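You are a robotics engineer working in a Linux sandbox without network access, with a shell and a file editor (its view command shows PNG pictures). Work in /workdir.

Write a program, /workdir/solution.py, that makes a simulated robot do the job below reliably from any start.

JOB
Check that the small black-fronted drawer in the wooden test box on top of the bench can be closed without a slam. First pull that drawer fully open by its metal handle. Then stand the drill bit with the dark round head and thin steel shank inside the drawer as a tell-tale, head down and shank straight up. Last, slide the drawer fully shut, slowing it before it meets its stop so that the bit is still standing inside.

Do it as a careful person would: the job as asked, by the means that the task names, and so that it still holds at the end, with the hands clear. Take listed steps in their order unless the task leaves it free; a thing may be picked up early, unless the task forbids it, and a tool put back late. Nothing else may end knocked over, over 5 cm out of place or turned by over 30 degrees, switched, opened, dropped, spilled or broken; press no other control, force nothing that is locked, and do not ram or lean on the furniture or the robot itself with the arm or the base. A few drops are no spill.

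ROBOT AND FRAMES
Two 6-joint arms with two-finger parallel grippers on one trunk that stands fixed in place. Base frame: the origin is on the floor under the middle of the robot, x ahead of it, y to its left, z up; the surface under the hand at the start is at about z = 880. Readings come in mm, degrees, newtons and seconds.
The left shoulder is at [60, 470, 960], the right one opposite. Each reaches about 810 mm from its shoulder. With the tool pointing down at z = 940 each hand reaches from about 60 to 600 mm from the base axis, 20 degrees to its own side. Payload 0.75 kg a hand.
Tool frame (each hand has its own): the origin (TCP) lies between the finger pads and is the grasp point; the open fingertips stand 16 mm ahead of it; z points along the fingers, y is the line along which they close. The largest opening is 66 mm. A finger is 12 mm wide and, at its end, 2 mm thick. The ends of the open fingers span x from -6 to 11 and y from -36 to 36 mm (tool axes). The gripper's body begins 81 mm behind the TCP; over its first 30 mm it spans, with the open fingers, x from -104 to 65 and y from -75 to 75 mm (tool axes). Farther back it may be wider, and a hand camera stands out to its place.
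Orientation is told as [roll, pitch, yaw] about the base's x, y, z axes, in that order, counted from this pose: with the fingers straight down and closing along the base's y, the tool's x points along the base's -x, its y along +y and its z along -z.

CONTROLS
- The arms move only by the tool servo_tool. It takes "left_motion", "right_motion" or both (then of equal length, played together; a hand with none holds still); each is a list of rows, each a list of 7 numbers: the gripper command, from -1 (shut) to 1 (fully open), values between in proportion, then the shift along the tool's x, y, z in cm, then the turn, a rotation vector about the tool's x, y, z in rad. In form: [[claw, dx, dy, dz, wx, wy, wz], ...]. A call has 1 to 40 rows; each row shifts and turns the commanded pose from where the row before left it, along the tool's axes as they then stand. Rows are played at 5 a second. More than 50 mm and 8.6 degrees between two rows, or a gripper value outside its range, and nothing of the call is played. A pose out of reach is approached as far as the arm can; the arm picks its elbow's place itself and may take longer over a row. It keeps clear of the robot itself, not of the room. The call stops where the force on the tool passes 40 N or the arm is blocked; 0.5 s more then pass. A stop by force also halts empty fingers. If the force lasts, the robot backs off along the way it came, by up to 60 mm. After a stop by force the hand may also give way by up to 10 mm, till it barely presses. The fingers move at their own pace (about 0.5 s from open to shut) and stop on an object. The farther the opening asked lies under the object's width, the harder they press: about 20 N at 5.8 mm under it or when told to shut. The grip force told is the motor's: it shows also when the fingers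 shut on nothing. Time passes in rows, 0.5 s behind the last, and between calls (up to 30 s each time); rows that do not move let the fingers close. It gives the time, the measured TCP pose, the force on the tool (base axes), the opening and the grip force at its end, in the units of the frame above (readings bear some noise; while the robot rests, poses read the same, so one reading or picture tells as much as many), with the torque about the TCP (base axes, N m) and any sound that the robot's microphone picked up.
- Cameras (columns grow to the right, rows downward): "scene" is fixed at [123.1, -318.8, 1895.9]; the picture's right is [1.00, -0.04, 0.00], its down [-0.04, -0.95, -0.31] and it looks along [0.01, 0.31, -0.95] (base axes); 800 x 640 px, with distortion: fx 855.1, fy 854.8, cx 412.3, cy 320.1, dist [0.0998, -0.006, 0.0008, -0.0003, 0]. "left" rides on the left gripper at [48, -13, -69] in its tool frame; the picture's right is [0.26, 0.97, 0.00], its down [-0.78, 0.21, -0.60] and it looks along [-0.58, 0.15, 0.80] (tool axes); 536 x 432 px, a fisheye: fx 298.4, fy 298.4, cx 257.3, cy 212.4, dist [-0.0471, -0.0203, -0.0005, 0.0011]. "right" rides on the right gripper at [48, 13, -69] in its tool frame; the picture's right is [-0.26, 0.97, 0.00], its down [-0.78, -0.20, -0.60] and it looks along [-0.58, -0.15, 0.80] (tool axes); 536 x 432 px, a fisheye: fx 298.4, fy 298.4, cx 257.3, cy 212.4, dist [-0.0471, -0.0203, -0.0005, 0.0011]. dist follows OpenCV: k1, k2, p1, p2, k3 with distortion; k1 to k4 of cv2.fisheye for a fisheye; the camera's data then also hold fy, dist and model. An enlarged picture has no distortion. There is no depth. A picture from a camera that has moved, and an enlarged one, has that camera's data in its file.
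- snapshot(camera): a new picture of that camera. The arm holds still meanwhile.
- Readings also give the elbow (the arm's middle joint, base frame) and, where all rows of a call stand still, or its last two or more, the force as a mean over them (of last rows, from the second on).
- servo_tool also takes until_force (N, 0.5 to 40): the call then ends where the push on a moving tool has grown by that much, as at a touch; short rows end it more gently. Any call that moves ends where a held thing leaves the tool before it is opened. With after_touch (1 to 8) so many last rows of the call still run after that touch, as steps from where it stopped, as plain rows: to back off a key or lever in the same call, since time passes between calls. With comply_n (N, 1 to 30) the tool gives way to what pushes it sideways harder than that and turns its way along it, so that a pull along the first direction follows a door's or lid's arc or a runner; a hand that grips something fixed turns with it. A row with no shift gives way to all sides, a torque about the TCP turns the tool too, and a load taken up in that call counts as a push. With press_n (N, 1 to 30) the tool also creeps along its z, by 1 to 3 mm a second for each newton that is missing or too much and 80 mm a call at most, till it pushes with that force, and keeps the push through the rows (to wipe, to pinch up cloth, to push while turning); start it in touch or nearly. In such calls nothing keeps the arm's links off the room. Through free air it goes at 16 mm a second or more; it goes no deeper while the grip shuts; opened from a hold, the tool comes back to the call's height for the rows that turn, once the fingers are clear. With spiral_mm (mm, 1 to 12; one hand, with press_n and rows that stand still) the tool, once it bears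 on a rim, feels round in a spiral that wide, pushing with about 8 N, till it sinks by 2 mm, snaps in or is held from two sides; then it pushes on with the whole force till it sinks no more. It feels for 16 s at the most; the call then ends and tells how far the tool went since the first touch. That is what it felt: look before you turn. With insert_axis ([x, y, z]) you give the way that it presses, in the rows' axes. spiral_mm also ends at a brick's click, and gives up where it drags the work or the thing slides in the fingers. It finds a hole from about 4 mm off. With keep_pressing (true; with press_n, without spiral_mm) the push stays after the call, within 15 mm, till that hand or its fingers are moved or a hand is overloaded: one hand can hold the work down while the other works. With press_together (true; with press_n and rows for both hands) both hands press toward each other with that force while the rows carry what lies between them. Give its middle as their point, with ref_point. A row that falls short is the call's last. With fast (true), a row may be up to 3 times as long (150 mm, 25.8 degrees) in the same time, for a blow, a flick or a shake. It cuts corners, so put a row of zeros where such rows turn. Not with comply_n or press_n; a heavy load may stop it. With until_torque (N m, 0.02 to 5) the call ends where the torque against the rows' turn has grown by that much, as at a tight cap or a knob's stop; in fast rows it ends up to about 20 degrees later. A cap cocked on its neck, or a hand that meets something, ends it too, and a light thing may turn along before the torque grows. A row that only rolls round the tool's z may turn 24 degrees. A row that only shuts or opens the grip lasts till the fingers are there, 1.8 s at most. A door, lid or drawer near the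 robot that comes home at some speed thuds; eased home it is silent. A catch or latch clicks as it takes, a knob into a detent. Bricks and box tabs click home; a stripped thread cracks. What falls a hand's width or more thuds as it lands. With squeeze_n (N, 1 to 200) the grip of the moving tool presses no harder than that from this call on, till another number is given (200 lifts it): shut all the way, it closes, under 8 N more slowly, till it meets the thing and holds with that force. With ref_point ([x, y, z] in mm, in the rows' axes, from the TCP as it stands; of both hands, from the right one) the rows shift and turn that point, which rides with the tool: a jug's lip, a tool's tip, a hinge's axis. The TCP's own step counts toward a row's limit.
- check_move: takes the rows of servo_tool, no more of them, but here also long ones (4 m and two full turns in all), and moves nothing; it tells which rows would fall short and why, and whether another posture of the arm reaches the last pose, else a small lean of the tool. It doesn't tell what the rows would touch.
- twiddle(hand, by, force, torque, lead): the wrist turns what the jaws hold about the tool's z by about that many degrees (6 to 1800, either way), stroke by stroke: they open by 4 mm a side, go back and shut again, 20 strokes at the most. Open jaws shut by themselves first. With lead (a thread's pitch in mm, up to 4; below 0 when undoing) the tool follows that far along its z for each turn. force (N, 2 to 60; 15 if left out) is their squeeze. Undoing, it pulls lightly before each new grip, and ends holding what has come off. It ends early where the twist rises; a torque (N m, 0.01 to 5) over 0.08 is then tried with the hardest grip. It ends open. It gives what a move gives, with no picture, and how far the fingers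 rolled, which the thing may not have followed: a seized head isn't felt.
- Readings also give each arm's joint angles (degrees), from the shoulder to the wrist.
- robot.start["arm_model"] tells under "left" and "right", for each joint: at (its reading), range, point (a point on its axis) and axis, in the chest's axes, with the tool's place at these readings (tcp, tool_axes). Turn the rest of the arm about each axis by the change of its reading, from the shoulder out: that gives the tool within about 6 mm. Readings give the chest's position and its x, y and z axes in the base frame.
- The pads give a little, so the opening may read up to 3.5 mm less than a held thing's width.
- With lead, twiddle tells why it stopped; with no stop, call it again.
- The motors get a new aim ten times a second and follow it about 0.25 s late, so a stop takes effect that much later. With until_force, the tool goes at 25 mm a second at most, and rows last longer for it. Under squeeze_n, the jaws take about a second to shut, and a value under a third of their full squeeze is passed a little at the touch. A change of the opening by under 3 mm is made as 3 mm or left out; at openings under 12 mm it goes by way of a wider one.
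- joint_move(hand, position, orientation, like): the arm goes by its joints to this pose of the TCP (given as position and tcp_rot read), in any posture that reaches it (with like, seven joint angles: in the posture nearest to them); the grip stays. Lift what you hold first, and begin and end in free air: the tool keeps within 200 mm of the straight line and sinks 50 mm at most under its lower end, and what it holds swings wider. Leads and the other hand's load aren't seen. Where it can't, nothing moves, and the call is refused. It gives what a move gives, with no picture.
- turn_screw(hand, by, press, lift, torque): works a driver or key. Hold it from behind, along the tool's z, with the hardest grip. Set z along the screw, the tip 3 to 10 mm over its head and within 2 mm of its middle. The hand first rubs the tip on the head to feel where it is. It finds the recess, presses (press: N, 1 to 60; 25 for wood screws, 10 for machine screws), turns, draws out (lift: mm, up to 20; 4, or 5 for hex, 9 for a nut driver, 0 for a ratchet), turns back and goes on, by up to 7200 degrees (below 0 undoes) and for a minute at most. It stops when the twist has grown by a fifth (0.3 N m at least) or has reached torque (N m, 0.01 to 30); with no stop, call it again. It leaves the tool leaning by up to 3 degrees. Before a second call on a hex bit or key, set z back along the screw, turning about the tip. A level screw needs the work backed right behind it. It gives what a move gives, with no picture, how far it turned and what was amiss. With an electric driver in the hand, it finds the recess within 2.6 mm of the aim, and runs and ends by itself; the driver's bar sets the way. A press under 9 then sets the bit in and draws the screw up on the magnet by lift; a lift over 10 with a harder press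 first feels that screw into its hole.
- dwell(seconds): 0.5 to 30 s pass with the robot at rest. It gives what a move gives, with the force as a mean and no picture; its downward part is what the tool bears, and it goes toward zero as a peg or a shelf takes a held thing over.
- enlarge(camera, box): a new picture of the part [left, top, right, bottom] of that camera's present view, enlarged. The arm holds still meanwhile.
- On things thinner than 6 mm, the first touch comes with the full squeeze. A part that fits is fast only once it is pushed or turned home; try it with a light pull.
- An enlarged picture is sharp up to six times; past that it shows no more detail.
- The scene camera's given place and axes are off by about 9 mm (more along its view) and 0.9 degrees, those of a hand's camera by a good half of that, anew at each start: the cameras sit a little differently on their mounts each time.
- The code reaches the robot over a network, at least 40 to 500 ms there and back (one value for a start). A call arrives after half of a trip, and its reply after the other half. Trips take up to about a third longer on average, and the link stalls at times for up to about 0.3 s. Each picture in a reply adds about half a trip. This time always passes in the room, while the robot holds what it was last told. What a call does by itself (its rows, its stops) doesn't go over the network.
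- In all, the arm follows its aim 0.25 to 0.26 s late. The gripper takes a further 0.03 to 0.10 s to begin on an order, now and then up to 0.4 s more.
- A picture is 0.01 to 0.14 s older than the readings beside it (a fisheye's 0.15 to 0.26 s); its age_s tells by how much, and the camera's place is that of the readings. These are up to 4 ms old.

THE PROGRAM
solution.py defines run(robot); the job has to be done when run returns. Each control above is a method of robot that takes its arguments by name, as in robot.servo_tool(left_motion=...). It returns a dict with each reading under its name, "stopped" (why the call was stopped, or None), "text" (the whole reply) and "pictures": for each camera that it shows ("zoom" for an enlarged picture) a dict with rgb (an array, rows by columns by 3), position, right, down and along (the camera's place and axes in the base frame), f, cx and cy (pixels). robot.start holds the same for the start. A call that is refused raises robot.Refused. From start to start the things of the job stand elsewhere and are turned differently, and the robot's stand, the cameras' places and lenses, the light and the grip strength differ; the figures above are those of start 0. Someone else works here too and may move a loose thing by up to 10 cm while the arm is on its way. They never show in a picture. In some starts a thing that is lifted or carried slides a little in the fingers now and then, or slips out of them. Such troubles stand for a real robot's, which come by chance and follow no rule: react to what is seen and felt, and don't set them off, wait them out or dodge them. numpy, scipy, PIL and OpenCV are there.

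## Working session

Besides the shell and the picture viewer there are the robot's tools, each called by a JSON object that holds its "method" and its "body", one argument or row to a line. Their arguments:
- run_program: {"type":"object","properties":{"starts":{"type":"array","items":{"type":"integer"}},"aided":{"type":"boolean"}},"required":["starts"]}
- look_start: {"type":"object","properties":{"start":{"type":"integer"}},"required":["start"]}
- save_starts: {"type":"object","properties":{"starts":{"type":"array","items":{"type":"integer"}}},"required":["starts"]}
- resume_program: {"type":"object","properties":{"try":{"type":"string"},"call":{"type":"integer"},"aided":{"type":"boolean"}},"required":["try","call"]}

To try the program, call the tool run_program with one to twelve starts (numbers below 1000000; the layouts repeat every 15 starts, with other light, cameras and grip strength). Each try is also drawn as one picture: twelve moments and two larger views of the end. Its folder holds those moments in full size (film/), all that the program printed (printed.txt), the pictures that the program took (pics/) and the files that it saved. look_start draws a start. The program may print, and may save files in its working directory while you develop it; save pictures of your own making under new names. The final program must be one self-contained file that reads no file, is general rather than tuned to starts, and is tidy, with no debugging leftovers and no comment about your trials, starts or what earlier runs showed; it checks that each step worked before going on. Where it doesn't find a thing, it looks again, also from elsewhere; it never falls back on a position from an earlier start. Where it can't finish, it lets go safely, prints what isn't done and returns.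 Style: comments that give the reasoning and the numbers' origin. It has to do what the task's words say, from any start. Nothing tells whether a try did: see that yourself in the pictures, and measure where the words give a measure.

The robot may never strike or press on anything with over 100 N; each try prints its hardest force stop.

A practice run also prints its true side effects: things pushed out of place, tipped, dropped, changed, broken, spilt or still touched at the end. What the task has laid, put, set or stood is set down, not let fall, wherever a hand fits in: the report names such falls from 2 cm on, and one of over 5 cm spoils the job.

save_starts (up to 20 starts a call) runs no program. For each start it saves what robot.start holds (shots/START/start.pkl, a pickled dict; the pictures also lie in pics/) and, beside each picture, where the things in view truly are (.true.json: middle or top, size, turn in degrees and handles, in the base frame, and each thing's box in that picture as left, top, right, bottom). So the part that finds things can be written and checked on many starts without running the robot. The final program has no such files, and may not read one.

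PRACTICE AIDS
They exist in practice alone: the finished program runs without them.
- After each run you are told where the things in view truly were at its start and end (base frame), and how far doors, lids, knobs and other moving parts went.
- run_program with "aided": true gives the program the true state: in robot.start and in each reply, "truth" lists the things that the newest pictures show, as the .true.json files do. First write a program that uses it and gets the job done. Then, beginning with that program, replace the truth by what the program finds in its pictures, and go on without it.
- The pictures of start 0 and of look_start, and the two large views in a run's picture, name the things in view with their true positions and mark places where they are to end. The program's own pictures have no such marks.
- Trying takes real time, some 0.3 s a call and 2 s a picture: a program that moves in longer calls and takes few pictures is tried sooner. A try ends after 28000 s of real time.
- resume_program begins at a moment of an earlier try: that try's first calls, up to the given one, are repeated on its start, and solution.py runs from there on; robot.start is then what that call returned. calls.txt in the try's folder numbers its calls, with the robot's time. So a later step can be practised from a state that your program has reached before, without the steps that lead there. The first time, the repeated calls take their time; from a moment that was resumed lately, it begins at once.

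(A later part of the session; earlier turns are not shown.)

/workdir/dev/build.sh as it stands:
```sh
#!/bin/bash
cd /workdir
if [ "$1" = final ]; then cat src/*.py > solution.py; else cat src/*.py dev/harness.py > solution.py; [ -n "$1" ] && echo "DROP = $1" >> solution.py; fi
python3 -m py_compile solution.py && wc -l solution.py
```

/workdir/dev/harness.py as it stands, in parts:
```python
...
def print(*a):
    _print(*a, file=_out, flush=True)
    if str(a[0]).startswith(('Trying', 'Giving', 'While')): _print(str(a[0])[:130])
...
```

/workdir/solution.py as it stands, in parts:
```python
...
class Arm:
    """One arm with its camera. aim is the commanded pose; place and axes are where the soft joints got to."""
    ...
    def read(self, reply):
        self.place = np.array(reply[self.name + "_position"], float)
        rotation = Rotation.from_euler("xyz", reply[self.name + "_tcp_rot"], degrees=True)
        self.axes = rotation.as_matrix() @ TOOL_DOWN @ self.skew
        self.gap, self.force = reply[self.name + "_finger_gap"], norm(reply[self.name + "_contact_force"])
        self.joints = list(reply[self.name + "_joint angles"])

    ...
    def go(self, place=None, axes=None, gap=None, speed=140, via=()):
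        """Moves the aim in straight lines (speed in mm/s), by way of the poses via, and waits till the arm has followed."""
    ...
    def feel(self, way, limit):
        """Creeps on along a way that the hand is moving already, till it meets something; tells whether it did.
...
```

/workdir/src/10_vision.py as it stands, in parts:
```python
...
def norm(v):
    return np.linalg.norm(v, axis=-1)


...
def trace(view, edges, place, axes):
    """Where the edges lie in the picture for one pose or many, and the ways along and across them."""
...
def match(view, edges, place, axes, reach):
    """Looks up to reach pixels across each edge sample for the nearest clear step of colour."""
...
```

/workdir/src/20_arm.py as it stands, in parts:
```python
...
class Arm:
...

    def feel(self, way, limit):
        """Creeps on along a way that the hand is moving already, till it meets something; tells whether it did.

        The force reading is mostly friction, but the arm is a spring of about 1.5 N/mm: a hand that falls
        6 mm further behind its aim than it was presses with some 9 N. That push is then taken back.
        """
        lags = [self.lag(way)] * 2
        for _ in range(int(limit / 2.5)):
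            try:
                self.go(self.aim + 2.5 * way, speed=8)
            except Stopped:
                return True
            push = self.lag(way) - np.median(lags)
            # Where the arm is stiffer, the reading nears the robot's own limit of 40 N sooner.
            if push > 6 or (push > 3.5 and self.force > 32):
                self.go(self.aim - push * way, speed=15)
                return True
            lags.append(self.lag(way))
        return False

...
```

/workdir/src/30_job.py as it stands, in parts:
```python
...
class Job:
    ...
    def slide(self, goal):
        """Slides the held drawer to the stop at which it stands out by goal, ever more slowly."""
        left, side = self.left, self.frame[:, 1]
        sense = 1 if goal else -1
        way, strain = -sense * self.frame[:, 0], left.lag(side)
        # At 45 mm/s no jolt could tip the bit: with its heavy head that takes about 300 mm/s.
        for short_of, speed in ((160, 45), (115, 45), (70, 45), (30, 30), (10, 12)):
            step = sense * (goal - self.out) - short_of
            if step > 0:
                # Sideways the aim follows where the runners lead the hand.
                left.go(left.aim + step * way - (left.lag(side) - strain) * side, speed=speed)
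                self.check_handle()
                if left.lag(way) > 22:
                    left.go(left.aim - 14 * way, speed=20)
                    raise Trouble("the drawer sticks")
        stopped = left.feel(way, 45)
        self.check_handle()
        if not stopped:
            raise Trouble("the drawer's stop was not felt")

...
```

{"method": "resume_program", "body": {
  "try": "runs/024_start123",
  "call": 100
}}

```text
start 123: the program ran to its end; ended at 224 s after 34 calls; force stops 0; side effects: runner tester drawer is still touched; picture: runs/027_start123/film.png
truly, at the start (base frame, mm): test drawer middle [573.0, 160.0, 937.0], slid to 0.0 (shut 0.0, open 220.0); 26 mm cup bit middle [329.0, -76.0, 914.0], turned 36.0 degrees; runner tester switch middle [447.0, -40.0, 978.0], turned to -0.0 degrees (shut 0.0, open 90.0); blank plaque middle [339.0, -164.0, 889.0], turned -90.0 degrees; runner tester zero button middle [453.0, -40.0, 920.0], slid to -0.0 (shut 0.0, open 5.0); grooved carcass middle [420.0, 502.0, 927.0], turned 180.0 degrees; branding press ram middle [519.0, -310.0, 1043.0], slid to -0.0 (shut 0.0, open 44.0); branding press lever middle [523.0, -365.0, 1280.0], turned to -0.0 degrees (shut 0.0, open 80.0)
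truly, at the end (base frame, mm): test drawer middle [569.0, 160.0, 937.0], slid to 4.3 (shut 0.0, open 220.0); runner tester switch middle [447.0, -40.0, 978.0], turned to -0.0 degrees (shut 0.0, open 90.0); runner tester zero button middle [453.0, -40.0, 920.0], slid to -0.0 (shut 0.0, open 5.0); blank plaque middle [339.0, -164.0, 889.0], turned -90.0 degrees; dowels drawer middle [494.0, 94.0, 716.0], slid to 0.0 (shut 0.0, open 336.0); branding press ram middle [519.0, -310.0, 1043.0], slid to -0.0 (shut 0.0, open 44.0); grooved carcass middle [420.0, 502.0, 927.0], turned 180.0 degrees; die heater switch middle [397.0, -465.0, 928.0], turned to -0.0 degrees (shut 0.0, open 90.0); branding press lever middle [523.0, -365.0, 1280.0], turned to -0.0 degrees (shut 0.0, open 80.0); screws drawer middle [494.0, 94.0, 533.0], slid to 0.0 (shut 0.0, open 336.0)
truly, parts that move: test drawer slides from 0 (shut) to 220 (open) mm: 0 at the start, 0 to 13.5 on the way, 4.3 at the end; runner tester switch turns from 0 (shut) to 90 (open) degrees: -0 at the start, -0 to -0 on the way, -0 at the end; runner tester zero button slides from 0 (shut) to 5 (open) mm: -0 at the start, -0 to -0 on the way, -0 at the end; branding press ram slides from 0 (shut) to 44 (open) mm: -0 at the start, -0 to -0 on the way, -0 at the end; branding press lever turns from 0 (shut) to 80 (open) degrees: -0 at the start, -0 to -0 on the way, -0 at the end; dowels drawer slides from 0 (shut) to 336 (open) mm: 0 at the start, 0 to 0 on the way, 0 at the end; die heater switch turns from 0 (shut) to 90 (open) degrees: -0 at the start, -0 to -0 on the way, -0 at the end; screws drawer slides from 0 (shut) to 336 (open) mm: 0 at the start, 0 to 0 on the way, 0 at the end
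```

```bash
cd /workdir && cut -c1-150 runs/027_start123/t.txt
```

```text
3 rows 2.5 -> x407.1 F-12 g9.6 []
3 rows 2.5 -> x409.1 F-11 g9.5 []
3 rows 2.5 -> x412.5 F-12 g9.5 []
3 rows 2.5 -> x414.4 F-11 g9.5 []
3 rows 2.5 -> x417.0 F-12 g9.5 ['heard: thud']
3 rows 2.5 -> x418.5 F-16 g7.6 []
3 rows 2.5 -> x418.7 F-19 g7.6 []
3 rows 2.5 -> x418.9 F-23 g7.4 []
3 rows 2.5 -> x420.0 F-24 g7.2 []
4 rows -6.4 -> x420.0 F-11 g7.1 []
4 rows -20.0 -> x409.6 F13 g7.1 []
6 rows 10.0 -> x409.6 F-11 g7.1 []
3 rows 2.5 -> x409.9 F-12 g7.1 []
3 rows 2.5 -> x411.9 F-12 g7.1 []
3 rows 2.5 -> x414.6 F-14 g7.1 []
3 rows 2.5 -> x417.6 F-14 g7.1 []
4 rows -20.0 -> x407.5 F12 g7.1 []
6 rows 10.0 -> x407.8 F-13 g7.1 []
3 rows 2.5 -> x409.3 F-13 g7.0 []
3 rows 2.5 -> x412.7 F-13 g7.0 []
3 rows 2.5 -> x415.1 F-13 g7.0 []
3 rows 2.5 -> x418.2 F-14 g7.0 []
4 rows -20.0 -> x408.5 F12 g7.0 []
6 rows 10.0 -> x408.9 F-7 g7.0 []
3 rows 2.5 -> x409.6 F-12 g7.0 []
3 rows 2.5 -> x411.1 F-12 g7.0 []
3 rows 2.5 -> x415.4 F-14 g7.0 []
3 rows 2.5 -> x416.6 F-14 g7.0 []
4 rows -20.0 -> x407.5 F12 g7.0 []
6 rows 10.0 -> x407.5 F-10 g7.0 []
3 rows 2.5 -> x408.8 F-13 g7.0 []
3 rows 2.5 -> x411.8 F-12 g7.0 []
3 rows 2.5 -> x413.7 F-12 g7.0 []
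3 rows 2.5 -> x415.9 F-13 g7.0 []
```

```bash
cd /workdir && cat src/*.py > solution.py && cat >> solution.py <<'E'

def run(robot):
    r=robot.start
    a=Arm.__new__(Arm);a.robot=robot;a.name='left';a.skew=np.eye(3);a.read(r);a.aim,a.aim_axes,a.asked_gap=a.place+[4,0,-2],a.axes,0
    heard=[]
    class R:
        def servo_tool(s,**k):
            x=robot.servo_tool(**k); heard.append('thud' in x['text']); return x
    a.robot=R()
    a.feel(X,40); stop=418.6
    rng=np.random.default_rng(1)
    for speed,step,n in ((8,2.5,40),(20,99,30),(14,99,40),(9,99,40),(5,99,40),(2.5,99,30)):
        o=[];ends=[];xs=[]
        for i in range(n):
            a.go(a.aim-rng.uniform(40,43)*X,speed=45)
            a.go(a.aim+19*X,speed=30)
            d=stop-a.place[0]; xs.append(d)
            heard.clear()
            if step>9: a.go(a.aim+(d+3)*X,speed=speed)
            else:
                for k in range(int((d+4.5)/2.5)): a.go(a.aim+2.5*X,speed=speed)
            o.append(int(any(heard))); ends.append(a.place[0]-stop)
        print(speed,step,sum(o),'of',n,'from %.1f, end %.1f..%.1f'%(np.mean(xs),min(ends),max(ends)),flush=True)
E
```

```text
(no output)
```

{"method": "resume_program", "body": {
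  "try": "runs/024_start123",
  "call": 100
}}

```text
start 123: the program crashed; ended at 1654 s after 822 calls; force stops 1, the hardest at 40 N; side effects: runner tester drawer is still touched; picture: runs/028_start123/film.png
truly, at the start (base frame, mm): test drawer middle [573.0, 160.0, 937.0], slid to 0.0 (shut 0.0, open 220.0); 26 mm cup bit middle [329.0, -76.0, 914.0], turned 36.0 degrees; runner tester switch middle [447.0, -40.0, 978.0], turned to -0.0 degrees (shut 0.0, open 90.0); blank plaque middle [339.0, -164.0, 889.0], turned -90.0 degrees; runner tester zero button middle [453.0, -40.0, 920.0], slid to -0.0 (shut 0.0, open 5.0); grooved carcass middle [420.0, 502.0, 927.0], turned 180.0 degrees; branding press ram middle [519.0, -310.0, 1043.0], slid to -0.0 (shut 0.0, open 44.0); branding press lever middle [523.0, -365.0, 1280.0], turned to -0.0 degrees (shut 0.0, open 80.0)
truly, at the end (base frame, mm): test drawer middle [531.0, 160.0, 937.0], slid to 42.7 (shut 0.0, open 220.0); 26 mm cup bit middle [482.0, 126.0, 953.0], turned 77.0 degrees; runner tester zero button middle [453.0, -40.0, 920.0], slid to -0.0 (shut 0.0, open 5.0); runner tester switch middle [447.0, -40.0, 978.0], turned to -0.0 degrees (shut 0.0, open 90.0); blank plaque middle [339.0, -164.0, 889.0], turned -90.0 degrees; dowels drawer middle [494.0, 94.0, 716.0], slid to 0.0 (shut 0.0, open 336.0); branding press ram middle [519.0, -310.0, 1043.0], slid to -0.0 (shut 0.0, open 44.0); grooved carcass middle [420.0, 502.0, 927.0], turned 180.0 degrees; die heater switch middle [397.0, -465.0, 928.0], turned to -0.0 degrees (shut 0.0, open 90.0); branding press lever middle [523.0, -365.0, 1280.0], turned to -0.0 degrees (shut 0.0, open 80.0); screws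 drawer middle [494.0, 94.0, 533.0], slid to 0.0 (shut 0.0, open 336.0)
truly, parts that move: test drawer slides from 0 (shut) to 220 (open) mm: 0 at the start, 0 to 49.7 on the way, 42.7 at the end; runner tester switch turns from 0 (shut) to 90 (open) degrees: -0 at the start, -0 to -0 on the way, -0 at the end; runner tester zero button slides from 0 (shut) to 5 (open) mm: -0 at the start, -0 to -0 on the way, -0 at the end; branding press ram slides from 0 (shut) to 44 (open) mm: -0 at the start, -0 to -0 on the way, -0 at the end; branding press lever turns from 0 (shut) to 80 (open) degrees: -0 at the start, -0 to -0 on the way, -0 at the end; dowels drawer slides from 0 (shut) to 336 (open) mm: 0 at the start, 0 to 0 on the way, 0 at the end; die heater switch turns from 0 (shut) to 90 (open) degrees: -0 at the start, -0 to -0 on the way, -0 at the end; screws drawer slides from 0 (shut) to 336 (open) mm: 0 at the start, 0 to 0 on the way, 0 at the end
8 2.5 2 of 40 from 19.7, end 0.3..4.8
20 99 0 of 30 from 19.9, end 1.1..4.1
14 99 0 of 40 from 19.4, end 1.4..5.6
9 99 0 of 40 from 19.4, end 0.3..5.7
Traceback (most recent call last):
  File "solution.py", line 1177, in run
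    a.go(a.aim+19*X,speed=30)
    ~~~~^^^^^^^^^^^^^^^^^^^^^
  File "solution.py", line 494, in go
    raise Stopped(reply["stopped"])
<run_path>.Stopped: stopped in row 4 (left hand): the force on the tool passed its limit at 40 N (the readings are from after the stop); the commanded pose is now the measured one
```

```bash
cd /workdir && cat > dev/stop.py <<'E'
import sys,re,glob,numpy as np
np.set_printoptions(suppress=True,precision=1,linewidth=200)
R=[]
for d in sorted(sum((glob.glob('/workdir/runs/%s*'%a) for a in sys.argv[1:]),[])):
    rows=[]
    for l in open(d+'/trace.txt'):
        m=re.match(r'\s*\d+ L (\S+)\s+t\d+ p\[(.*?)\] lag\[(.*?)\] r\S+ F\[(.*?)\] g(\S+)',l)
        if m: rows.append((m[1],np.array(m[2].split(),float),np.array(m[3].split(),float),np.array(m[4].split(),float),float(m[5])))
    g=[i for i,r in enumerate(rows) if r[0].startswith('grip_handle') and r[4]<13]
    if len(g)!=2: continue
    o=[]
    for i in g:
        s=[];j=i+1
        while rows[j][0].startswith(('slide','feel')): s.append(rows[j]);j+=1
        k=max(n for n,r in enumerate(s) if r[0].startswith('slide'))
        sg=np.sign(s[k][1][0]-rows[i][1][0])
        # aim travel after the last stage until the push began, from the last (6+ mm) push
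        last=s[-2];push=sg*(last[2][0]-np.median([r[2][0] for r in s[k:k+3]]))
        aim=sg*(last[1][0]+last[2][0]-s[k][1][0]-s[k][2][0])
        o+=[abs(last[1][0]-rows[i][1][0]),aim-push,(np.linalg.norm(last[3])-np.linalg.norm(s[k+1][3]))/push,np.linalg.norm(s[k+1][3])]
    R.append(o+[rows[g[0]][1][0]-last[1][0]])
R=np.array(R);print('travel rest N/mm F0 | travel rest N/mm F0 | firstgrip-stop',len(R));print(R.min(0));print(np.median(R,0));print(R.max(0));print(R.std(0));print(np.sort(R[:,5]));print(np.sort(R[:,4]));print(np.sort(R[:,8]))
E
python3 dev/stop.py 019 022 023 024
```

```text
travel rest N/mm F0 | travel rest N/mm F0 | firstgrip-stop 34
[218.2   4.9   0.2   5.2 220.   10.6   0.9  13.5  -5.7]
[220.6   8.7   1.2  10.5 222.5  13.7   2.4  15.7  -3.2]
[223.6  13.4   2.3  15.7 225.5  17.7   3.7  24.2  -0.2]
[1.2 2.  0.5 2.8 1.3 1.7 0.7 2.7 1.2]
[10.6 10.9 11.4 11.8 12.2 12.3 12.4 12.6 12.9 13.  13.1 13.1 13.2 13.4 13.5 13.6 13.6 13.9 14.2 14.2 14.4 14.6 14.7 15.  15.1 15.1 15.2 15.4 15.5 15.9 15.9 16.2 17.5 17.7]
[220.  220.2 220.3 220.4 220.7 220.9 221.4 221.6 221.7 221.8 221.8 221.8 222.  222.  222.2 222.3 222.5 222.5 222.5 222.6 222.8 223.  223.1 223.1 223.3 223.5 223.6 223.8 223.9 224.  224.2 224.4 224.4
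 225.5]
[-5.7 -5.5 -5.3 -5.2 -4.8 -4.7 -4.6 -4.1 -3.9 -3.8 -3.8 -3.4 -3.4 -3.4 -3.3 -3.3 -3.3 -3.2 -3.1 -3.1 -3.  -3.  -3.  -3.  -2.8 -2.7 -2.5 -2.3 -2.3 -2.2 -1.8 -1.7 -1.6 -0.2]
```

```bash
cd /workdir && python3 - <<'E'
def rep(a,b):
    global s
    assert s.count(a)==1,(s.count(a),a)
    s=s.replace(a,b)
p='src/20_arm.py'; s=open(p).read()
rep('''    def feel(self, way, limit):
''','''    def feel(self, way, limit, first_step=2.5):
''')
rep('''        for _ in range(int(limit / 2.5)):
            try:
                self.go(self.aim + 2.5 * way, speed=8)
''','''        for step in [first_step] + [2.5] * int((limit - first_step) / 2.5):
            try:
                self.go(self.aim + step * way, speed=10)
''')
open(p,'w').write(s)
p='src/30_job.py'; s=open(p).read()
rep('''        stopped = left.feel(way, 45)
''','''        # The joints start each move with a jerk, so the drawer has to come home in the midst of one. That move
        # covers the last 10 mm, the 4 mm that pads and arm give, and 3 mm of doubt.
        stopped = left.feel(way, 45, first_step=10 if goal else 17)
''')
open(p,'w').write(s)
E
dev/build.sh
```

```text
1275 solution.py
```

{"method": "run_program", "body": {
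  "starts": [138,139,140,141,142,143,144,145,147,148,149,152],
  "aided": true
}}

```text
start 138: the program ran to its end; ended at 182 s after 104 calls; force stops 0; side effects: none; picture: runs/029_start138/film.png
truly, at the start (base frame, mm): test drawer middle [573.0, 160.0, 937.0], slid to 0.0 (shut 0.0, open 220.0); 26 mm cup bit middle [329.0, -76.0, 914.0], turned 36.0 degrees; runner tester switch middle [447.0, -40.0, 978.0], turned to -0.0 degrees (shut 0.0, open 90.0); runner tester zero button middle [453.0, -40.0, 920.0], slid to -0.0 (shut 0.0, open 5.0); blank plaque middle [339.0, -164.0, 889.0], turned -90.0 degrees; grooved carcass middle [420.0, 502.0, 927.0], turned 180.0 degrees; branding press ram middle [519.0, -310.0, 1043.0], slid to -0.0 (shut 0.0, open 44.0); dowels drawer middle [494.0, 94.0, 716.0], slid to 0.0 (shut 0.0, open 336.0)
truly, at the end (base frame, mm): test drawer middle [573.0, 160.0, 937.0], slid to -0.0 (shut 0.0, open 220.0); 26 mm cup bit middle [522.0, 128.0, 953.0], turned 76.0 degrees; runner tester switch middle [447.0, -40.0, 978.0], turned to -0.0 degrees (shut 0.0, open 90.0); blank plaque middle [339.0, -164.0, 889.0], turned -90.0 degrees; runner tester zero button middle [453.0, -40.0, 920.0], slid to -0.0 (shut 0.0, open 5.0); branding press ram middle [519.0, -310.0, 1043.0], slid to -0.0 (shut 0.0, open 44.0); dowels drawer middle [494.0, 94.0, 716.0], slid to 0.0 (shut 0.0, open 336.0); grooved carcass middle [420.0, 502.0, 927.0], turned 180.0 degrees; die heater switch middle [397.0, -465.0, 928.0], turned to -0.0 degrees (shut 0.0, open 90.0); branding press lever middle [523.0, -365.0, 1280.0], turned to -0.0 degrees (shut 0.0, open 80.0)
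truly, parts that move: test drawer slides from 0 (shut) to 220 (open) mm: 0 at the start, 0 to 220 on the way, -0 at the end; runner tester switch turns from 0 (shut) to 90 (open) degrees: -0 at the start, -0 to -0 on the way, -0 at the end; runner tester zero button slides from 0 (shut) to 5 (open) mm: -0 at the start, -0 to -0 on the way, -0 at the end; branding press ram slides from 0 (shut) to 44 (open) mm: -0 at the start, -0 to -0 on the way, -0 at the end; dowels drawer slides from 0 (shut) to 336 (open) mm: 0 at the start, 0 to 0 on the way, 0 at the end; die heater switch turns from 0 (shut) to 90 (open) degrees: -0 at the start, -0 to -0 on the way, -0 at the end; branding press lever turns from 0 (shut) to 80 (open) degrees: -0 at the start, -0 to -0 on the way, -0 at the end; screws drawer slides from 0 (shut) to 336 (open) mm: 0 at the start, 0 to 0 on the way, 0 at the end

start 139: the program ran to its end; ended at 159 s after 99 calls; force stops 0; side effects: none; picture: runs/029_start139/film.png
truly, at the start (base frame, mm): test drawer middle [623.0, 60.0, 937.0], slid to 0.0 (shut 0.0, open 220.0); 26 mm cup bit middle [391.0, -118.0, 914.0], turned 97.0 degrees; blank plaque middle [389.0, -219.0, 889.0], turned -90.0 degrees; runner tester switch middle [497.0, -140.0, 978.0], turned to -0.0 degrees (shut 0.0, open 90.0); runner tester zero button middle [503.0, -140.0, 920.0], slid to -0.0 (shut 0.0, open 5.0); grooved carcass middle [470.0, 402.0, 927.0], turned 180.0 degrees; branding press ram middle [569.0, -410.0, 1043.0], slid to -0.0 (shut 0.0, open 44.0)
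truly, at the end (base frame, mm): test drawer middle [623.0, 60.0, 937.0], slid to -0.0 (shut 0.0, open 220.0); 26 mm cup bit middle [635.0, 66.0, 953.0], turned 121.0 degrees; blank plaque middle [389.0, -219.0, 889.0], turned -90.0 degrees; runner tester switch middle [497.0, -140.0, 978.0], turned to -0.0 degrees (shut 0.0, open 90.0); runner tester zero button middle [503.0, -140.0, 920.0], slid to -0.0 (shut 0.0, open 5.0); branding press ram middle [569.0, -410.0, 1043.0], slid to -0.0 (shut 0.0, open 44.0); dowels drawer middle [544.0, -6.0, 716.0], slid to 0.0 (shut 0.0, open 336.0); grooved carcass middle [470.0, 402.0, 927.0], turned 180.0 degrees; die heater switch middle [447.0, -565.0, 928.0], turned to -0.0 degrees (shut 0.0, open 90.0); branding press lever middle [573.0, -465.0, 1280.0], turned to -0.0 degrees (shut 0.0, open 80.0)
truly, parts that move: test drawer slides from 0 (shut) to 220 (open) mm: 0 at the start, 0 to 220 on the way, -0 at the end; runner tester switch turns from 0 (shut) to 90 (open) degrees: -0 at the start, -0 to -0 on the way, -0 at the end; runner tester zero button slides from 0 (shut) to 5 (open) mm: -0 at the start, -0 to -0 on the way, -0 at the end; branding press ram slides from 0 (shut) to 44 (open) mm: -0 at the start, -0 to -0 on the way, -0 at the end; dowels drawer slides from 0 (shut) to 336 (open) mm: 0 at the start, 0 to 0 on the way, 0 at the end; die heater switch turns from 0 (shut) to 90 (open) degrees: -0 at the start, -0 to -0 on the way, -0 at the end; branding press lever turns from 0 (shut) to 80 (open) degrees: -0 at the start, -0 to -0 on the way, -0 at the end; screws drawer slides from 0 (shut) to 336 (open) mm: 0 at the start, 0 to 0 on the way, 0 at the end

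start 140: the program ran to its end; ended at 192 s after 109 calls; force stops 0; side effects: none; picture: runs/029_start140/film.png
truly, at the start (base frame, mm): test drawer middle [573.0, 110.0, 937.0], slid to 0.0 (shut 0.0, open 220.0); 26 mm cup bit middle [385.0, -74.0, 914.0], turned 124.0 degrees; runner tester switch middle [447.0, -90.0, 978.0], turned to -0.0 degrees (shut 0.0, open 90.0); runner tester zero button middle [453.0, -90.0, 920.0], slid to -0.0 (shut 0.0, open 5.0); blank plaque middle [339.0, -294.0, 889.0], turned -90.0 degrees; grooved carcass middle [420.0, 452.0, 927.0], turned 180.0 degrees; branding press ram middle [519.0, -360.0, 1043.0], slid to -0.0 (shut 0.0, open 44.0); dowels drawer middle [494.0, 44.0, 716.0], slid to 0.0 (shut 0.0, open 336.0)
truly, at the end (base frame, mm): test drawer middle [573.0, 110.0, 937.0], slid to -0.0 (shut 0.0, open 220.0); 26 mm cup bit middle [583.0, 127.0, 953.0], turned -169.0 degrees; runner tester switch middle [447.0, -90.0, 978.0], turned to -0.0 degrees (shut 0.0, open 90.0); runner tester zero button middle [453.0, -90.0, 920.0], slid to -0.0 (shut 0.0, open 5.0); blank plaque middle [339.0, -294.0, 889.0], turned -90.0 degrees; branding press ram middle [519.0, -360.0, 1043.0], slid to -0.0 (shut 0.0, open 44.0); dowels drawer middle [494.0, 44.0, 716.0], slid to 0.0 (shut 0.0, open 336.0); grooved carcass middle [420.0, 452.0, 927.0], turned 180.0 degrees; die heater switch middle [397.0, -515.0, 928.0], turned to -0.0 degrees (shut 0.0, open 90.0); branding press lever middle [523.0, -415.0, 1280.0], turned to -0.0 degrees (shut 0.0, open 80.0)
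truly, parts that move: test drawer slides from 0 (shut) to 220 (open) mm: 0 at the start, 0 to 220 on the way, -0 at the end; runner tester switch turns from 0 (shut) to 90 (open) degrees: -0 at the start, -0 to -0 on the way, -0 at the end; runner tester zero button slides from 0 (shut) to 5 (open) mm: -0 at the start, -0 to -0 on the way, -0 at the end; branding press ram slides from 0 (shut) to 44 (open) mm: -0 at the start, -0 to -0 on the way, -0 at the end; dowels drawer slides from 0 (shut) to 336 (open) mm: 0 at the start, 0 to 0 on the way, 0 at the end; die heater switch turns from 0 (shut) to 90 (open) degrees: -0 at the start, -0 to -0 on the way, -0 at the end; branding press lever turns from 0 (shut) to 80 (open) degrees: -0 at the start, -0 to -0 on the way, -0 at the end; screws drawer slides from 0 (shut) to 336 (open) mm: 0 at the start, 0 to 0 on the way, 0 at the end

start 141: the program ran to its end; ended at 175 s after 107 calls; force stops 0; side effects: none; picture: runs/029_start141/film.png
truly, at the start (base frame, mm): test drawer middle [523.0, 160.0, 937.0], slid to 0.0 (shut 0.0, open 220.0); 26 mm cup bit middle [359.0, -197.0, 914.0], turned 110.0 degrees; runner tester switch middle [397.0, -40.0, 978.0], turned to -0.0 degrees (shut 0.0, open 90.0); runner tester zero button middle [403.0, -40.0, 920.0], slid to -0.0 (shut 0.0, open 5.0); branding press ram middle [469.0, -310.0, 1043.0], slid to -0.0 (shut 0.0, open 44.0); dowels drawer middle [444.0, 94.0, 716.0], slid to 0.0 (shut 0.0, open 336.0); die heater switch middle [347.0, -465.0, 928.0], turned to -0.0 degrees (shut 0.0, open 90.0); blank plaque middle [289.0, -480.0, 889.0], turned -90.0 degrees
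truly, at the end (base frame, mm): test drawer middle [523.0, 160.0, 937.0], slid to -0.0 (shut 0.0, open 220.0); 26 mm cup bit middle [490.0, 127.0, 953.0], turned 151.0 degrees; runner tester switch middle [397.0, -40.0, 978.0], turned to -0.0 degrees (shut 0.0, open 90.0); runner tester zero button middle [403.0, -40.0, 920.0], slid to -0.0 (shut 0.0, open 5.0); branding press ram middle [469.0, -310.0, 1043.0], slid to -0.0 (shut 0.0, open 44.0); dowels drawer middle [444.0, 94.0, 716.0], slid to 0.0 (shut 0.0, open 336.0); die heater switch middle [347.0, -465.0, 928.0], turned to -0.0 degrees (shut 0.0, open 90.0); branding press lever middle [473.0, -365.0, 1280.0], turned to -0.0 degrees (shut 0.0, open 80.0); blank plaque middle [289.0, -480.0, 889.0], turned -90.0 degrees
truly, parts that move: test drawer slides from 0 (shut) to 220 (open) mm: 0 at the start, 0 to 220 on the way, -0 at the end; runner tester switch turns from 0 (shut) to 90 (open) degrees: -0 at the start, -0 to -0 on the way, -0 at the end; runner tester zero button slides from 0 (shut) to 5 (open) mm: -0 at the start, -0 to -0 on the way, -0 at the end; branding press ram slides from 0 (shut) to 44 (open) mm: -0 at the start, -0 to -0 on the way, -0 at the end; dowels drawer slides from 0 (shut) to 336 (open) mm: 0 at the start, 0 to 0 on the way, 0 at the end; die heater switch turns from 0 (shut) to 90 (open) degrees: -0 at the start, -0 to -0 on the way, -0 at the end; branding press lever turns from 0 (shut) to 80 (open) degrees: -0 at the start, -0 to -0 on the way, -0 at the end; thickness gauge ram slides from 0 (shut) to 45 (open) mm: 0 at the start, 0 to 0 on the way, 0 at the end

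start 142: the program ran to its end; ended at 164 s after 98 calls; force stops 0; side effects: none; picture: runs/029_start142/film.png
truly, at the start (base frame, mm): test drawer middle [523.0, 160.0, 937.0], slid to 0.0 (shut 0.0, open 220.0); 26 mm cup bit middle [267.0, -131.0, 914.0], turned 87.0 degrees; runner tester switch middle [397.0, -40.0, 978.0], turned to -0.0 degrees (shut 0.0, open 90.0); runner tester zero button middle [403.0, -40.0, 920.0], slid to -0.0 (shut 0.0, open 5.0); blank plaque middle [289.0, -208.0, 889.0], turned -90.0 degrees; grooved carcass middle [370.0, 502.0, 927.0], turned 180.0 degrees; branding press ram middle [469.0, -310.0, 1043.0], slid to -0.0 (shut 0.0, open 44.0); dowels drawer middle [444.0, 94.0, 716.0], slid to 0.0 (shut 0.0, open 336.0); mortised block middle [590.0, 482.0, 899.0], turned 180.0 degrees; branding press lever middle [473.0, -365.0, 1280.0], turned to -0.0 degrees (shut 0.0, open 80.0)
truly, at the end (base frame, mm): test drawer middle [523.0, 160.0, 937.0], slid to -0.0 (shut 0.0, open 220.0); 26 mm cup bit middle [469.0, 128.0, 953.0], turned 133.0 degrees; runner tester switch middle [397.0, -40.0, 978.0], turned to -0.0 degrees (shut 0.0, open 90.0); runner tester zero button middle [403.0, -40.0, 920.0], slid to -0.0 (shut 0.0, open 5.0); blank plaque middle [289.0, -208.0, 889.0], turned -90.0 degrees; branding press ram middle [469.0, -310.0, 1043.0], slid to -0.0 (shut 0.0, open 44.0); dowels drawer middle [444.0, 94.0, 716.0], slid to 0.0 (shut 0.0, open 336.0); grooved carcass middle [370.0, 502.0, 927.0], turned 180.0 degrees; branding press lever middle [473.0, -365.0, 1280.0], turned to -0.0 degrees (shut 0.0, open 80.0); die heater switch middle [347.0, -465.0, 928.0], turned to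 -0.0 degrees (shut 0.0, open 90.0); mortised block middle [590.0, 482.0, 899.0], turned 180.0 degrees
truly, parts that move: test drawer slides from 0 (shut) to 220 (open) mm: 0 at the start, 0 to 220 on the way, -0 at the end; runner tester switch turns from 0 (shut) to 90 (open) degrees: -0 at the start, -0 to -0 on the way, -0 at the end; runner tester zero button slides from 0 (shut) to 5 (open) mm: -0 at the start, -0 to -0 on the way, -0 at the end; branding press ram slides from 0 (shut) to 44 (open) mm: -0 at the start, -0 to -0 on the way, -0 at the end; dowels drawer slides from 0 (shut) to 336 (open) mm: 0 at the start, 0 to 0 on the way, 0 at the end; branding press lever turns from 0 (shut) to 80 (open) degrees: -0 at the start, -0 to -0 on the way, -0 at the end; die heater switch turns from 0 (shut) to 90 (open) degrees: -0 at the start, -0 to -0 on the way, -0 at the end; screws drawer slides from 0 (shut) to 336 (open) mm: 0 at the start, 0 to 0 on the way, 0 at the end

start 143: the program ran to its end; ended at 177 s after 113 calls; force stops 0; side effects: none; picture: runs/029_start143/film.png
truly, at the start (base frame, mm): test drawer middle [523.0, 160.0, 937.0], slid to 0.0 (shut 0.0, open 220.0); 26 mm cup bit middle [401.0, -183.0, 914.0], turned 46.0 degrees; runner tester switch middle [397.0, -40.0, 978.0], turned to -0.0 degrees (shut 0.0, open 90.0); runner tester zero button middle [403.0, -40.0, 920.0], slid to -0.0 (shut 0.0, open 5.0); branding press ram middle [469.0, -310.0, 1043.0], slid to -0.0 (shut 0.0, open 44.0); blank plaque middle [289.0, -326.0, 889.0], turned -90.0 degrees; grooved carcass middle [370.0, 502.0, 927.0], turned 180.0 degrees; dowels drawer middle [444.0, 94.0, 716.0], slid to 0.0 (shut 0.0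, open 336.0); branding press lever middle [473.0, -365.0, 1280.0], turned to -0.0 degrees (shut 0.0, open 80.0)
truly, at the end (base frame, mm): test drawer middle [523.0, 160.0, 937.0], slid to -0.0 (shut 0.0, open 220.0); 26 mm cup bit middle [496.0, 125.0, 953.0], turned 107.0 degrees; runner tester switch middle [397.0, -40.0, 978.0], turned to -0.0 degrees (shut 0.0, open 90.0); runner tester zero button middle [403.0, -40.0, 920.0], slid to -0.0 (shut 0.0, open 5.0); blank plaque middle [289.0, -326.0, 889.0], turned -90.0 degrees; branding press ram middle [469.0, -310.0, 1043.0], slid to -0.0 (shut 0.0, open 44.0); dowels drawer middle [444.0, 94.0, 716.0], slid to 0.0 (shut 0.0, open 336.0); grooved carcass middle [370.0, 502.0, 927.0], turned 180.0 degrees; die heater switch middle [347.0, -465.0, 928.0], turned to -0.0 degrees (shut 0.0, open 90.0); branding press lever middle [473.0, -365.0, 1280.0], turned to -0.0 degrees (shut 0.0, open 80.0); mortised block middle [590.0, 482.0, 899.0], turned 180.0 degrees
truly, parts that move: test drawer slides from 0 (shut) to 220 (open) mm: 0 at the start, 0 to 220 on the way, -0 at the end; runner tester switch turns from 0 (shut) to 90 (open) degrees: -0 at the start, -0 to -0 on the way, -0 at the end; runner tester zero button slides from 0 (shut) to 5 (open) mm: -0 at the start, -0 to -0 on the way, -0 at the end; branding press ram slides from 0 (shut) to 44 (open) mm: -0 at the start, -0 to -0 on the way, -0 at the end; dowels drawer slides from 0 (shut) to 336 (open) mm: 0 at the start, 0 to 0 on the way, 0 at the end; branding press lever turns from 0 (shut) to 80 (open) degrees: -0 at the start, -0 to -0 on the way, -0 at the end; die heater switch turns from 0 (shut) to 90 (open) degrees: -0 at the start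, -0 to -0 on the way, -0 at the end; thickness gauge ram slides from 0 (shut) to 45 (open) mm: 0 at the start, 0 to 0 on the way, 0 at the end

start 144: the program ran to its end; ended at 172 s after 104 calls; force stops 0; side effects: none; picture: runs/029_start144/film.png
truly, at the start (base frame, mm): test drawer middle [523.0, 160.0, 937.0], slid to 0.0 (shut 0.0, open 220.0); 26 mm cup bit middle [325.0, -325.0, 914.0], turned -129.0 degrees; runner tester switch middle [397.0, -40.0, 978.0], turned to -0.0 degrees (shut 0.0, open 90.0); runner tester zero button middle [403.0, -40.0, 920.0], slid to -0.0 (shut 0.0, open 5.0); white divider middle [370.0, 692.0, 887.0], turned 180.0 degrees; grooved carcass middle [370.0, 502.0, 927.0], turned 180.0 degrees; branding press ram middle [469.0, -310.0, 1043.0], slid to -0.0 (shut 0.0, open 44.0); cable hole sample middle [570.0, 702.0, 890.0], turned 180.0 degrees; cable sleeve middle [540.0, 592.0, 894.0], turned -180.0 degrees; tenon test piece middle [630.0, 592.0, 925.0], turned 180.0 degrees; blank plaque middle [289.0, -423.0, 889.0], turned -90.0 degrees; dowels drawer middle [444.0, 94.0, 716.0], slid to 0.0 (shut 0.0, open 336.0); branding press lever middle [473.0, -365.0, 1280.0], turned to -0.0 degrees (shut 0.0, open 80.0); mortised block middle [590.0, 482.0, 899.0], turned 180.0 degrees; die heater switch middle [347.0, -465.0, 928.0], turned to -0.0 degrees (shut 0.0, open 90.0)
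truly, at the end (base frame, mm): test drawer middle [523.0, 160.0, 937.0], slid to -0.0 (shut 0.0, open 220.0); 26 mm cup bit middle [491.0, 129.0, 953.0], turned -52.0 degrees; runner tester switch middle [397.0, -40.0, 978.0], turned to -0.0 degrees (shut 0.0, open 90.0); runner tester zero button middle [403.0, -40.0, 920.0], slid to -0.0 (shut 0.0, open 5.0); dowels drawer middle [444.0, 94.0, 716.0], slid to 0.0 (shut 0.0, open 336.0); branding press ram middle [469.0, -310.0, 1043.0], slid to -0.0 (shut 0.0, open 44.0); blank plaque middle [289.0, -423.0, 889.0], turned -90.0 degrees; die heater switch middle [347.0, -465.0, 928.0], turned to -0.0 degrees (shut 0.0, open 90.0); branding press lever middle [473.0, -365.0, 1280.0], turned to -0.0 degrees (shut 0.0, open 80.0)
truly, parts that move: test drawer slides from 0 (shut) to 220 (open) mm: 0 at the start, 0 to 220 on the way, -0 at the end; runner tester switch turns from 0 (shut) to 90 (open) degrees: -0 at the start, -0 to -0 on the way, -0 at the end; runner tester zero button slides from 0 (shut) to 5 (open) mm: -0 at the start, -0 to -0 on the way, -0 at the end; branding press ram slides from 0 (shut) to 44 (open) mm: -0 at the start, -0 to -0 on the way, -0 at the end; dowels drawer slides from 0 (shut) to 336 (open) mm: 0 at the start, 0 to 0 on the way, 0 at the end; branding press lever turns from 0 (shut) to 80 (open) degrees: -0 at the start, -0 to -0 on the way, -0 at the end; die heater switch turns from 0 (shut) to 90 (open) degrees: -0 at the start, -0 to -0 on the way, -0 at the end; screws drawer slides from 0 (shut) to 336 (open) mm: 0 at the start, 0 to 0 on the way, 0 at the end

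start 145: the program ran to its end; ended at 176 s after 107 calls; force stops 0; side effects: none; picture: runs/029_start145/film.png
truly, at the start (base frame, mm): test drawer middle [523.0, 110.0, 937.0], slid to 0.0 (shut 0.0, open 220.0); 26 mm cup bit middle [361.0, -149.0, 914.0], turned 75.0 degrees; runner tester switch middle [397.0, -90.0, 978.0], turned to -0.0 degrees (shut 0.0, open 90.0); runner tester zero button middle [403.0, -90.0, 920.0], slid to -0.0 (shut 0.0, open 5.0); branding press ram middle [469.0, -360.0, 1043.0], slid to -0.0 (shut 0.0, open 44.0); grooved carcass middle [370.0, 452.0, 927.0], turned 180.0 degrees; blank plaque middle [289.0, -406.0, 889.0], turned -90.0 degrees; dowels drawer middle [444.0, 44.0, 716.0], slid to 0.0 (shut 0.0, open 336.0); die heater switch middle [347.0, -515.0, 928.0], turned to -0.0 degrees (shut 0.0, open 90.0)
truly, at the end (base frame, mm): test drawer middle [523.0, 110.0, 937.0], slid to -0.0 (shut 0.0, open 220.0); 26 mm cup bit middle [538.0, 125.0, 953.0], turned 134.0 degrees; runner tester switch middle [397.0, -90.0, 978.0], turned to -0.0 degrees (shut 0.0, open 90.0); runner tester zero button middle [403.0, -90.0, 920.0], slid to -0.0 (shut 0.0, open 5.0); blank plaque middle [289.0, -406.0, 889.0], turned -90.0 degrees; dowels drawer middle [444.0, 44.0, 716.0], slid to 0.0 (shut 0.0, open 336.0); branding press ram middle [469.0, -360.0, 1043.0], slid to -0.0 (shut 0.0, open 44.0); grooved carcass middle [370.0, 452.0, 927.0], turned 180.0 degrees; die heater switch middle [347.0, -515.0, 928.0], turned to -0.0 degrees (shut 0.0, open 90.0); branding press lever middle [473.0, -415.0, 1280.0], turned to -0.0 degrees (shut 0.0, open 80.0)
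truly, parts that move: test drawer slides from 0 (shut) to 220 (open) mm: 0 at the start, 0 to 220 on the way, -0 at the end; runner tester switch turns from 0 (shut) to 90 (open) degrees: -0 at the start, -0 to -0 on the way, -0 at the end; runner tester zero button slides from 0 (shut) to 5 (open) mm: -0 at the start, -0 to -0 on the way, -0 at the end; branding press ram slides from 0 (shut) to 44 (open) mm: -0 at the start, -0 to -0 on the way, -0 at the end; dowels drawer slides from 0 (shut) to 336 (open) mm: 0 at the start, 0 to 0 on the way, 0 at the end; die heater switch turns from 0 (shut) to 90 (open) degrees: -0 at the start, -0 to -0 on the way, -0 at the end; branding press lever turns from 0 (shut) to 80 (open) degrees: -0 at the start, -0 to -0 on the way, -0 at the end; screws drawer slides from 0 (shut) to 336 (open) mm: 0 at the start, 0 to 0 on the way, 0 at the end

start 147: the program ran to its end; ended at 176 s after 101 calls; force stops 0; side effects: none; picture: runs/029_start147/film.png
truly, at the start (base frame, mm): test drawer middle [523.0, 160.0, 937.0], slid to 0.0 (shut 0.0, open 220.0); 26 mm cup bit middle [308.0, -256.0, 914.0], turned 130.0 degrees; runner tester switch middle [397.0, -40.0, 978.0], turned to -0.0 degrees (shut 0.0, open 90.0); runner tester zero button middle [403.0, -40.0, 920.0], slid to -0.0 (shut 0.0, open 5.0); branding press ram middle [469.0, -310.0, 1043.0], slid to -0.0 (shut 0.0, open 44.0); grooved carcass middle [370.0, 502.0, 927.0], turned 180.0 degrees; blank plaque middle [289.0, -407.0, 889.0], turned -90.0 degrees; dowels drawer middle [444.0, 94.0, 716.0], slid to 0.0 (shut 0.0, open 336.0); die heater switch middle [347.0, -465.0, 928.0], turned to -0.0 degrees (shut 0.0, open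 90.0)
truly, at the end (base frame, mm): test drawer middle [523.0, 160.0, 937.0], slid to -0.0 (shut 0.0, open 220.0); 26 mm cup bit middle [477.0, 129.0, 953.0], turned -138.0 degrees; runner tester switch middle [397.0, -40.0, 978.0], turned to -0.0 degrees (shut 0.0, open 90.0); runner tester zero button middle [403.0, -40.0, 920.0], slid to -0.0 (shut 0.0, open 5.0); branding press ram middle [469.0, -310.0, 1043.0], slid to -0.0 (shut 0.0, open 44.0); dowels drawer middle [444.0, 94.0, 716.0], slid to 0.0 (shut 0.0, open 336.0); blank plaque middle [289.0, -407.0, 889.0], turned -90.0 degrees; grooved carcass middle [370.0, 502.0, 927.0], turned 180.0 degrees; die heater switch middle [347.0, -465.0, 928.0], turned to -0.0 degrees (shut 0.0, open 90.0); branding press lever middle [473.0, -365.0, 1280.0], turned to -0.0 degrees (shut 0.0, open 80.0)
truly, parts that move: test drawer slides from 0 (shut) to 220 (open) mm: 0 at the start, 0 to 220 on the way, -0 at the end; runner tester switch turns from 0 (shut) to 90 (open) degrees: -0 at the start, -0 to -0 on the way, -0 at the end; runner tester zero button slides from 0 (shut) to 5 (open) mm: -0 at the start, -0 to -0 on the way, -0 at the end; branding press ram slides from 0 (shut) to 44 (open) mm: -0 at the start, -0 to -0 on the way, -0 at the end; dowels drawer slides from 0 (shut) to 336 (open) mm: 0 at the start, 0 to 0 on the way, 0 at the end; die heater switch turns from 0 (shut) to 90 (open) degrees: -0 at the start, -0 to -0 on the way, -0 at the end; branding press lever turns from 0 (shut) to 80 (open) degrees: -0 at the start, -0 to -0 on the way, -0 at the end; screws drawer slides from 0 (shut) to 336 (open) mm: 0 at the start, 0 to 0 on the way, 0 at the end

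start 148: the program ran to its end; ended at 152 s after 102 calls; force stops 1, the hardest at 40 N; side effects: none; picture: runs/029_start148/film.png
truly, at the start (base frame, mm): test drawer middle [623.0, 60.0, 937.0], slid to 0.0 (shut 0.0, open 220.0); 26 mm cup bit middle [365.0, -89.0, 914.0], turned -100.0 degrees; test drawer tray top [639.0, 60.0, 919.0], turned -90.0 degrees; runner tester switch middle [497.0, -140.0, 978.0], turned to -0.0 degrees (shut 0.0, open 90.0); runner tester zero button middle [503.0, -140.0, 920.0], slid to -0.0 (shut 0.0, open 5.0); blank plaque middle [389.0, -281.0, 889.0], turned -90.0 degrees; grooved carcass middle [470.0, 402.0, 927.0], turned 180.0 degrees; branding press ram middle [569.0, -410.0, 1043.0], slid to -0.0 (shut 0.0, open 44.0)
truly, at the end (base frame, mm): test drawer middle [623.0, 60.0, 937.0], slid to -0.0 (shut 0.0, open 220.0); 26 mm cup bit middle [633.0, 67.0, 953.0], turned -84.0 degrees; runner tester switch middle [497.0, -140.0, 978.0], turned to -0.0 degrees (shut 0.0, open 90.0); blank plaque middle [389.0, -281.0, 889.0], turned -90.0 degrees; runner tester zero button middle [503.0, -140.0, 920.0], slid to -0.0 (shut 0.0, open 5.0); branding press ram middle [569.0, -410.0, 1043.0], slid to -0.0 (shut 0.0, open 44.0); dowels drawer middle [544.0, -6.0, 716.0], slid to 0.0 (shut 0.0, open 336.0); grooved carcass middle [470.0, 402.0, 927.0], turned 180.0 degrees; die heater switch middle [447.0, -565.0, 928.0], turned to -0.0 degrees (shut 0.0, open 90.0); branding press lever middle [573.0, -465.0, 1280.0], turned to -0.0 degrees (shut 0.0, open 80.0)
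truly, parts that move: test drawer slides from 0 (shut) to 220 (open) mm: 0 at the start, 0 to 220 on the way, -0 at the end; runner tester switch turns from 0 (shut) to 90 (open) degrees: -0 at the start, -0 to -0 on the way, -0 at the end; runner tester zero button slides from 0 (shut) to 5 (open) mm: -0 at the start, -0 to -0 on the way, -0 at the end; branding press ram slides from 0 (shut) to 44 (open) mm: -0 at the start, -0 to -0 on the way, -0 at the end; die heater switch turns from 0 (shut) to 90 (open) degrees: -0 at the start, -0 to -0 on the way, -0 at the end; dowels drawer slides from 0 (shut) to 336 (open) mm: 0 at the start, 0 to 0 on the way, 0 at the end; branding press lever turns from 0 (shut) to 80 (open) degrees: -0 at the start, -0 to -0 on the way, -0 at the end; screws drawer slides from 0 (shut) to 336 (open) mm: 0 at the start, 0 to 0 on the way, 0 at the end

start 149: the program ran to its end; ended at 186 s after 102 calls; force stops 0; side effects: none; picture: runs/029_start149/film.png
truly, at the start (base frame, mm): test drawer middle [523.0, 110.0, 937.0], slid to 0.0 (shut 0.0, open 220.0); 26 mm cup bit middle [257.0, -420.0, 914.0], turned -118.0 degrees; runner tester switch middle [397.0, -90.0, 978.0], turned to -0.0 degrees (shut 0.0, open 90.0); white divider middle [370.0, 642.0, 887.0], turned 180.0 degrees; branding press ram middle [469.0, -360.0, 1043.0], slid to -0.0 (shut 0.0, open 44.0); runner tester zero button middle [403.0, -90.0, 920.0], slid to -0.0 (shut 0.0, open 5.0); cable hole sample middle [570.0, 652.0, 890.0], turned 180.0 degrees; grooved carcass middle [370.0, 452.0, 927.0], turned 180.0 degrees; branding press lever middle [473.0, -415.0, 1280.0], turned to -0.0 degrees (shut 0.0, open 80.0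); die heater switch middle [347.0, -515.0, 928.0], turned to -0.0 degrees (shut 0.0, open 90.0); tenon test piece middle [630.0, 542.0, 925.0], turned 180.0 degrees; blank plaque middle [289.0, -525.0, 889.0], turned -90.0 degrees; mortised block middle [590.0, 432.0, 899.0], turned 180.0 degrees; crimping press lever middle [737.0, 510.0, 1120.0], turned to -0.0 degrees (shut 0.0, open 80.0)
truly, at the end (base frame, mm): test drawer middle [523.0, 110.0, 937.0], slid to -0.0 (shut 0.0, open 220.0); 26 mm cup bit middle [535.0, 125.0, 953.0], turned -56.0 degrees; runner tester switch middle [397.0, -90.0, 978.0], turned to -0.0 degrees (shut 0.0, open 90.0); runner tester zero button middle [403.0, -90.0, 920.0], slid to -0.0 (shut 0.0, open 5.0); branding press ram middle [469.0, -360.0, 1043.0], slid to -0.0 (shut 0.0, open 44.0); dowels drawer middle [444.0, 44.0, 716.0], slid to 0.0 (shut 0.0, open 336.0); die heater switch middle [347.0, -515.0, 928.0], turned to -0.0 degrees (shut 0.0, open 90.0); branding press lever middle [473.0, -415.0, 1280.0], turned to -0.0 degrees (shut 0.0, open 80.0); blank plaque middle [289.0, -525.0, 889.0], turned -90.0 degrees
truly, parts that move: test drawer slides from 0 (shut) to 220 (open) mm: 0 at the start, 0 to 220 on the way, -0 at the end; runner tester switch turns from 0 (shut) to 90 (open) degrees: -0 at the start, -0 to -0 on the way, -0 at the end; branding press ram slides from 0 (shut) to 44 (open) mm: -0 at the start, -0 to -0 on the way, -0 at the end; runner tester zero button slides from 0 (shut) to 5 (open) mm: -0 at the start, -0 to -0 on the way, -0 at the end; branding press lever turns from 0 (shut) to 80 (open) degrees: -0 at the start, -0 to -0 on the way, -0 at the end; die heater switch turns from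 0 (shut) to 90 (open) degrees: -0 at the start, -0 to -0 on the way, -0 at the end; crimping press lever turns from 0 (shut) to 80 (open) degrees: -0 at the start, -0 to -0 on the way, -0 at the end; dowels drawer slides from 0 (shut) to 336 (open) mm: 0 at the start, 0 to 0 on the way, 0 at the end

start 152: the program ran to its end; ended at 205 s after 113 calls; force stops 0; side effects: none; picture: runs/029_start152/film.png
truly, at the start (base frame, mm): test drawer middle [623.0, 160.0, 937.0], slid to 0.0 (shut 0.0, open 220.0); 26 mm cup bit middle [481.0, -5.0, 914.0], turned -17.0 degrees; runner tester switch middle [497.0, -40.0, 978.0], turned to -0.0 degrees (shut 0.0, open 90.0); runner tester zero button middle [503.0, -40.0, 920.0], slid to -0.0 (shut 0.0, open 5.0); blank plaque middle [389.0, -209.0, 889.0], turned -90.0 degrees; grooved carcass middle [470.0, 502.0, 927.0], turned 180.0 degrees; branding press ram middle [569.0, -310.0, 1043.0], slid to -0.0 (shut 0.0, open 44.0)
truly, at the end (base frame, mm): test drawer middle [623.0, 160.0, 937.0], slid to -0.0 (shut 0.0, open 220.0); 26 mm cup bit middle [571.0, 132.0, 953.0], turned 96.0 degrees; runner tester switch middle [497.0, -40.0, 978.0], turned to -0.0 degrees (shut 0.0, open 90.0); blank plaque middle [389.0, -209.0, 889.0], turned -90.0 degrees; runner tester zero button middle [503.0, -40.0, 920.0], slid to -0.0 (shut 0.0, open 5.0); branding press ram middle [569.0, -310.0, 1043.0], slid to -0.0 (shut 0.0, open 44.0); dowels drawer middle [544.0, 94.0, 716.0], slid to 0.0 (shut 0.0, open 336.0); grooved carcass middle [470.0, 502.0, 927.0], turned 180.0 degrees; die heater switch middle [447.0, -465.0, 928.0], turned to -0.0 degrees (shut 0.0, open 90.0); branding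 press lever middle [573.0, -365.0, 1280.0], turned to -0.0 degrees (shut 0.0, open 80.0)
truly, parts that move: test drawer slides from 0 (shut) to 220 (open) mm: 0 at the start, 0 to 220 on the way, -0 at the end; runner tester switch turns from 0 (shut) to 90 (open) degrees: -0 at the start, -0 to -0 on the way, -0 at the end; runner tester zero button slides from 0 (shut) to 5 (open) mm: -0 at the start, -0 to -0 on the way, -0 at the end; branding press ram slides from 0 (shut) to 44 (open) mm: -0 at the start, -0 to -0 on the way, -0 at the end; dowels drawer slides from 0 (shut) to 336 (open) mm: 0 at the start, 0 to 0 on the way, 0 at the end; die heater switch turns from 0 (shut) to 90 (open) degrees: -0 at the start, -0 to -0 on the way, -0 at the end; branding press lever turns from 0 (shut) to 80 (open) degrees: -0 at the start, -0 to -0 on the way, -0 at the end; thickness gauge ram slides from 0 (shut) to 45 (open) mm: 0 at the start, 0 to 0 on the way, 0 at the end
```

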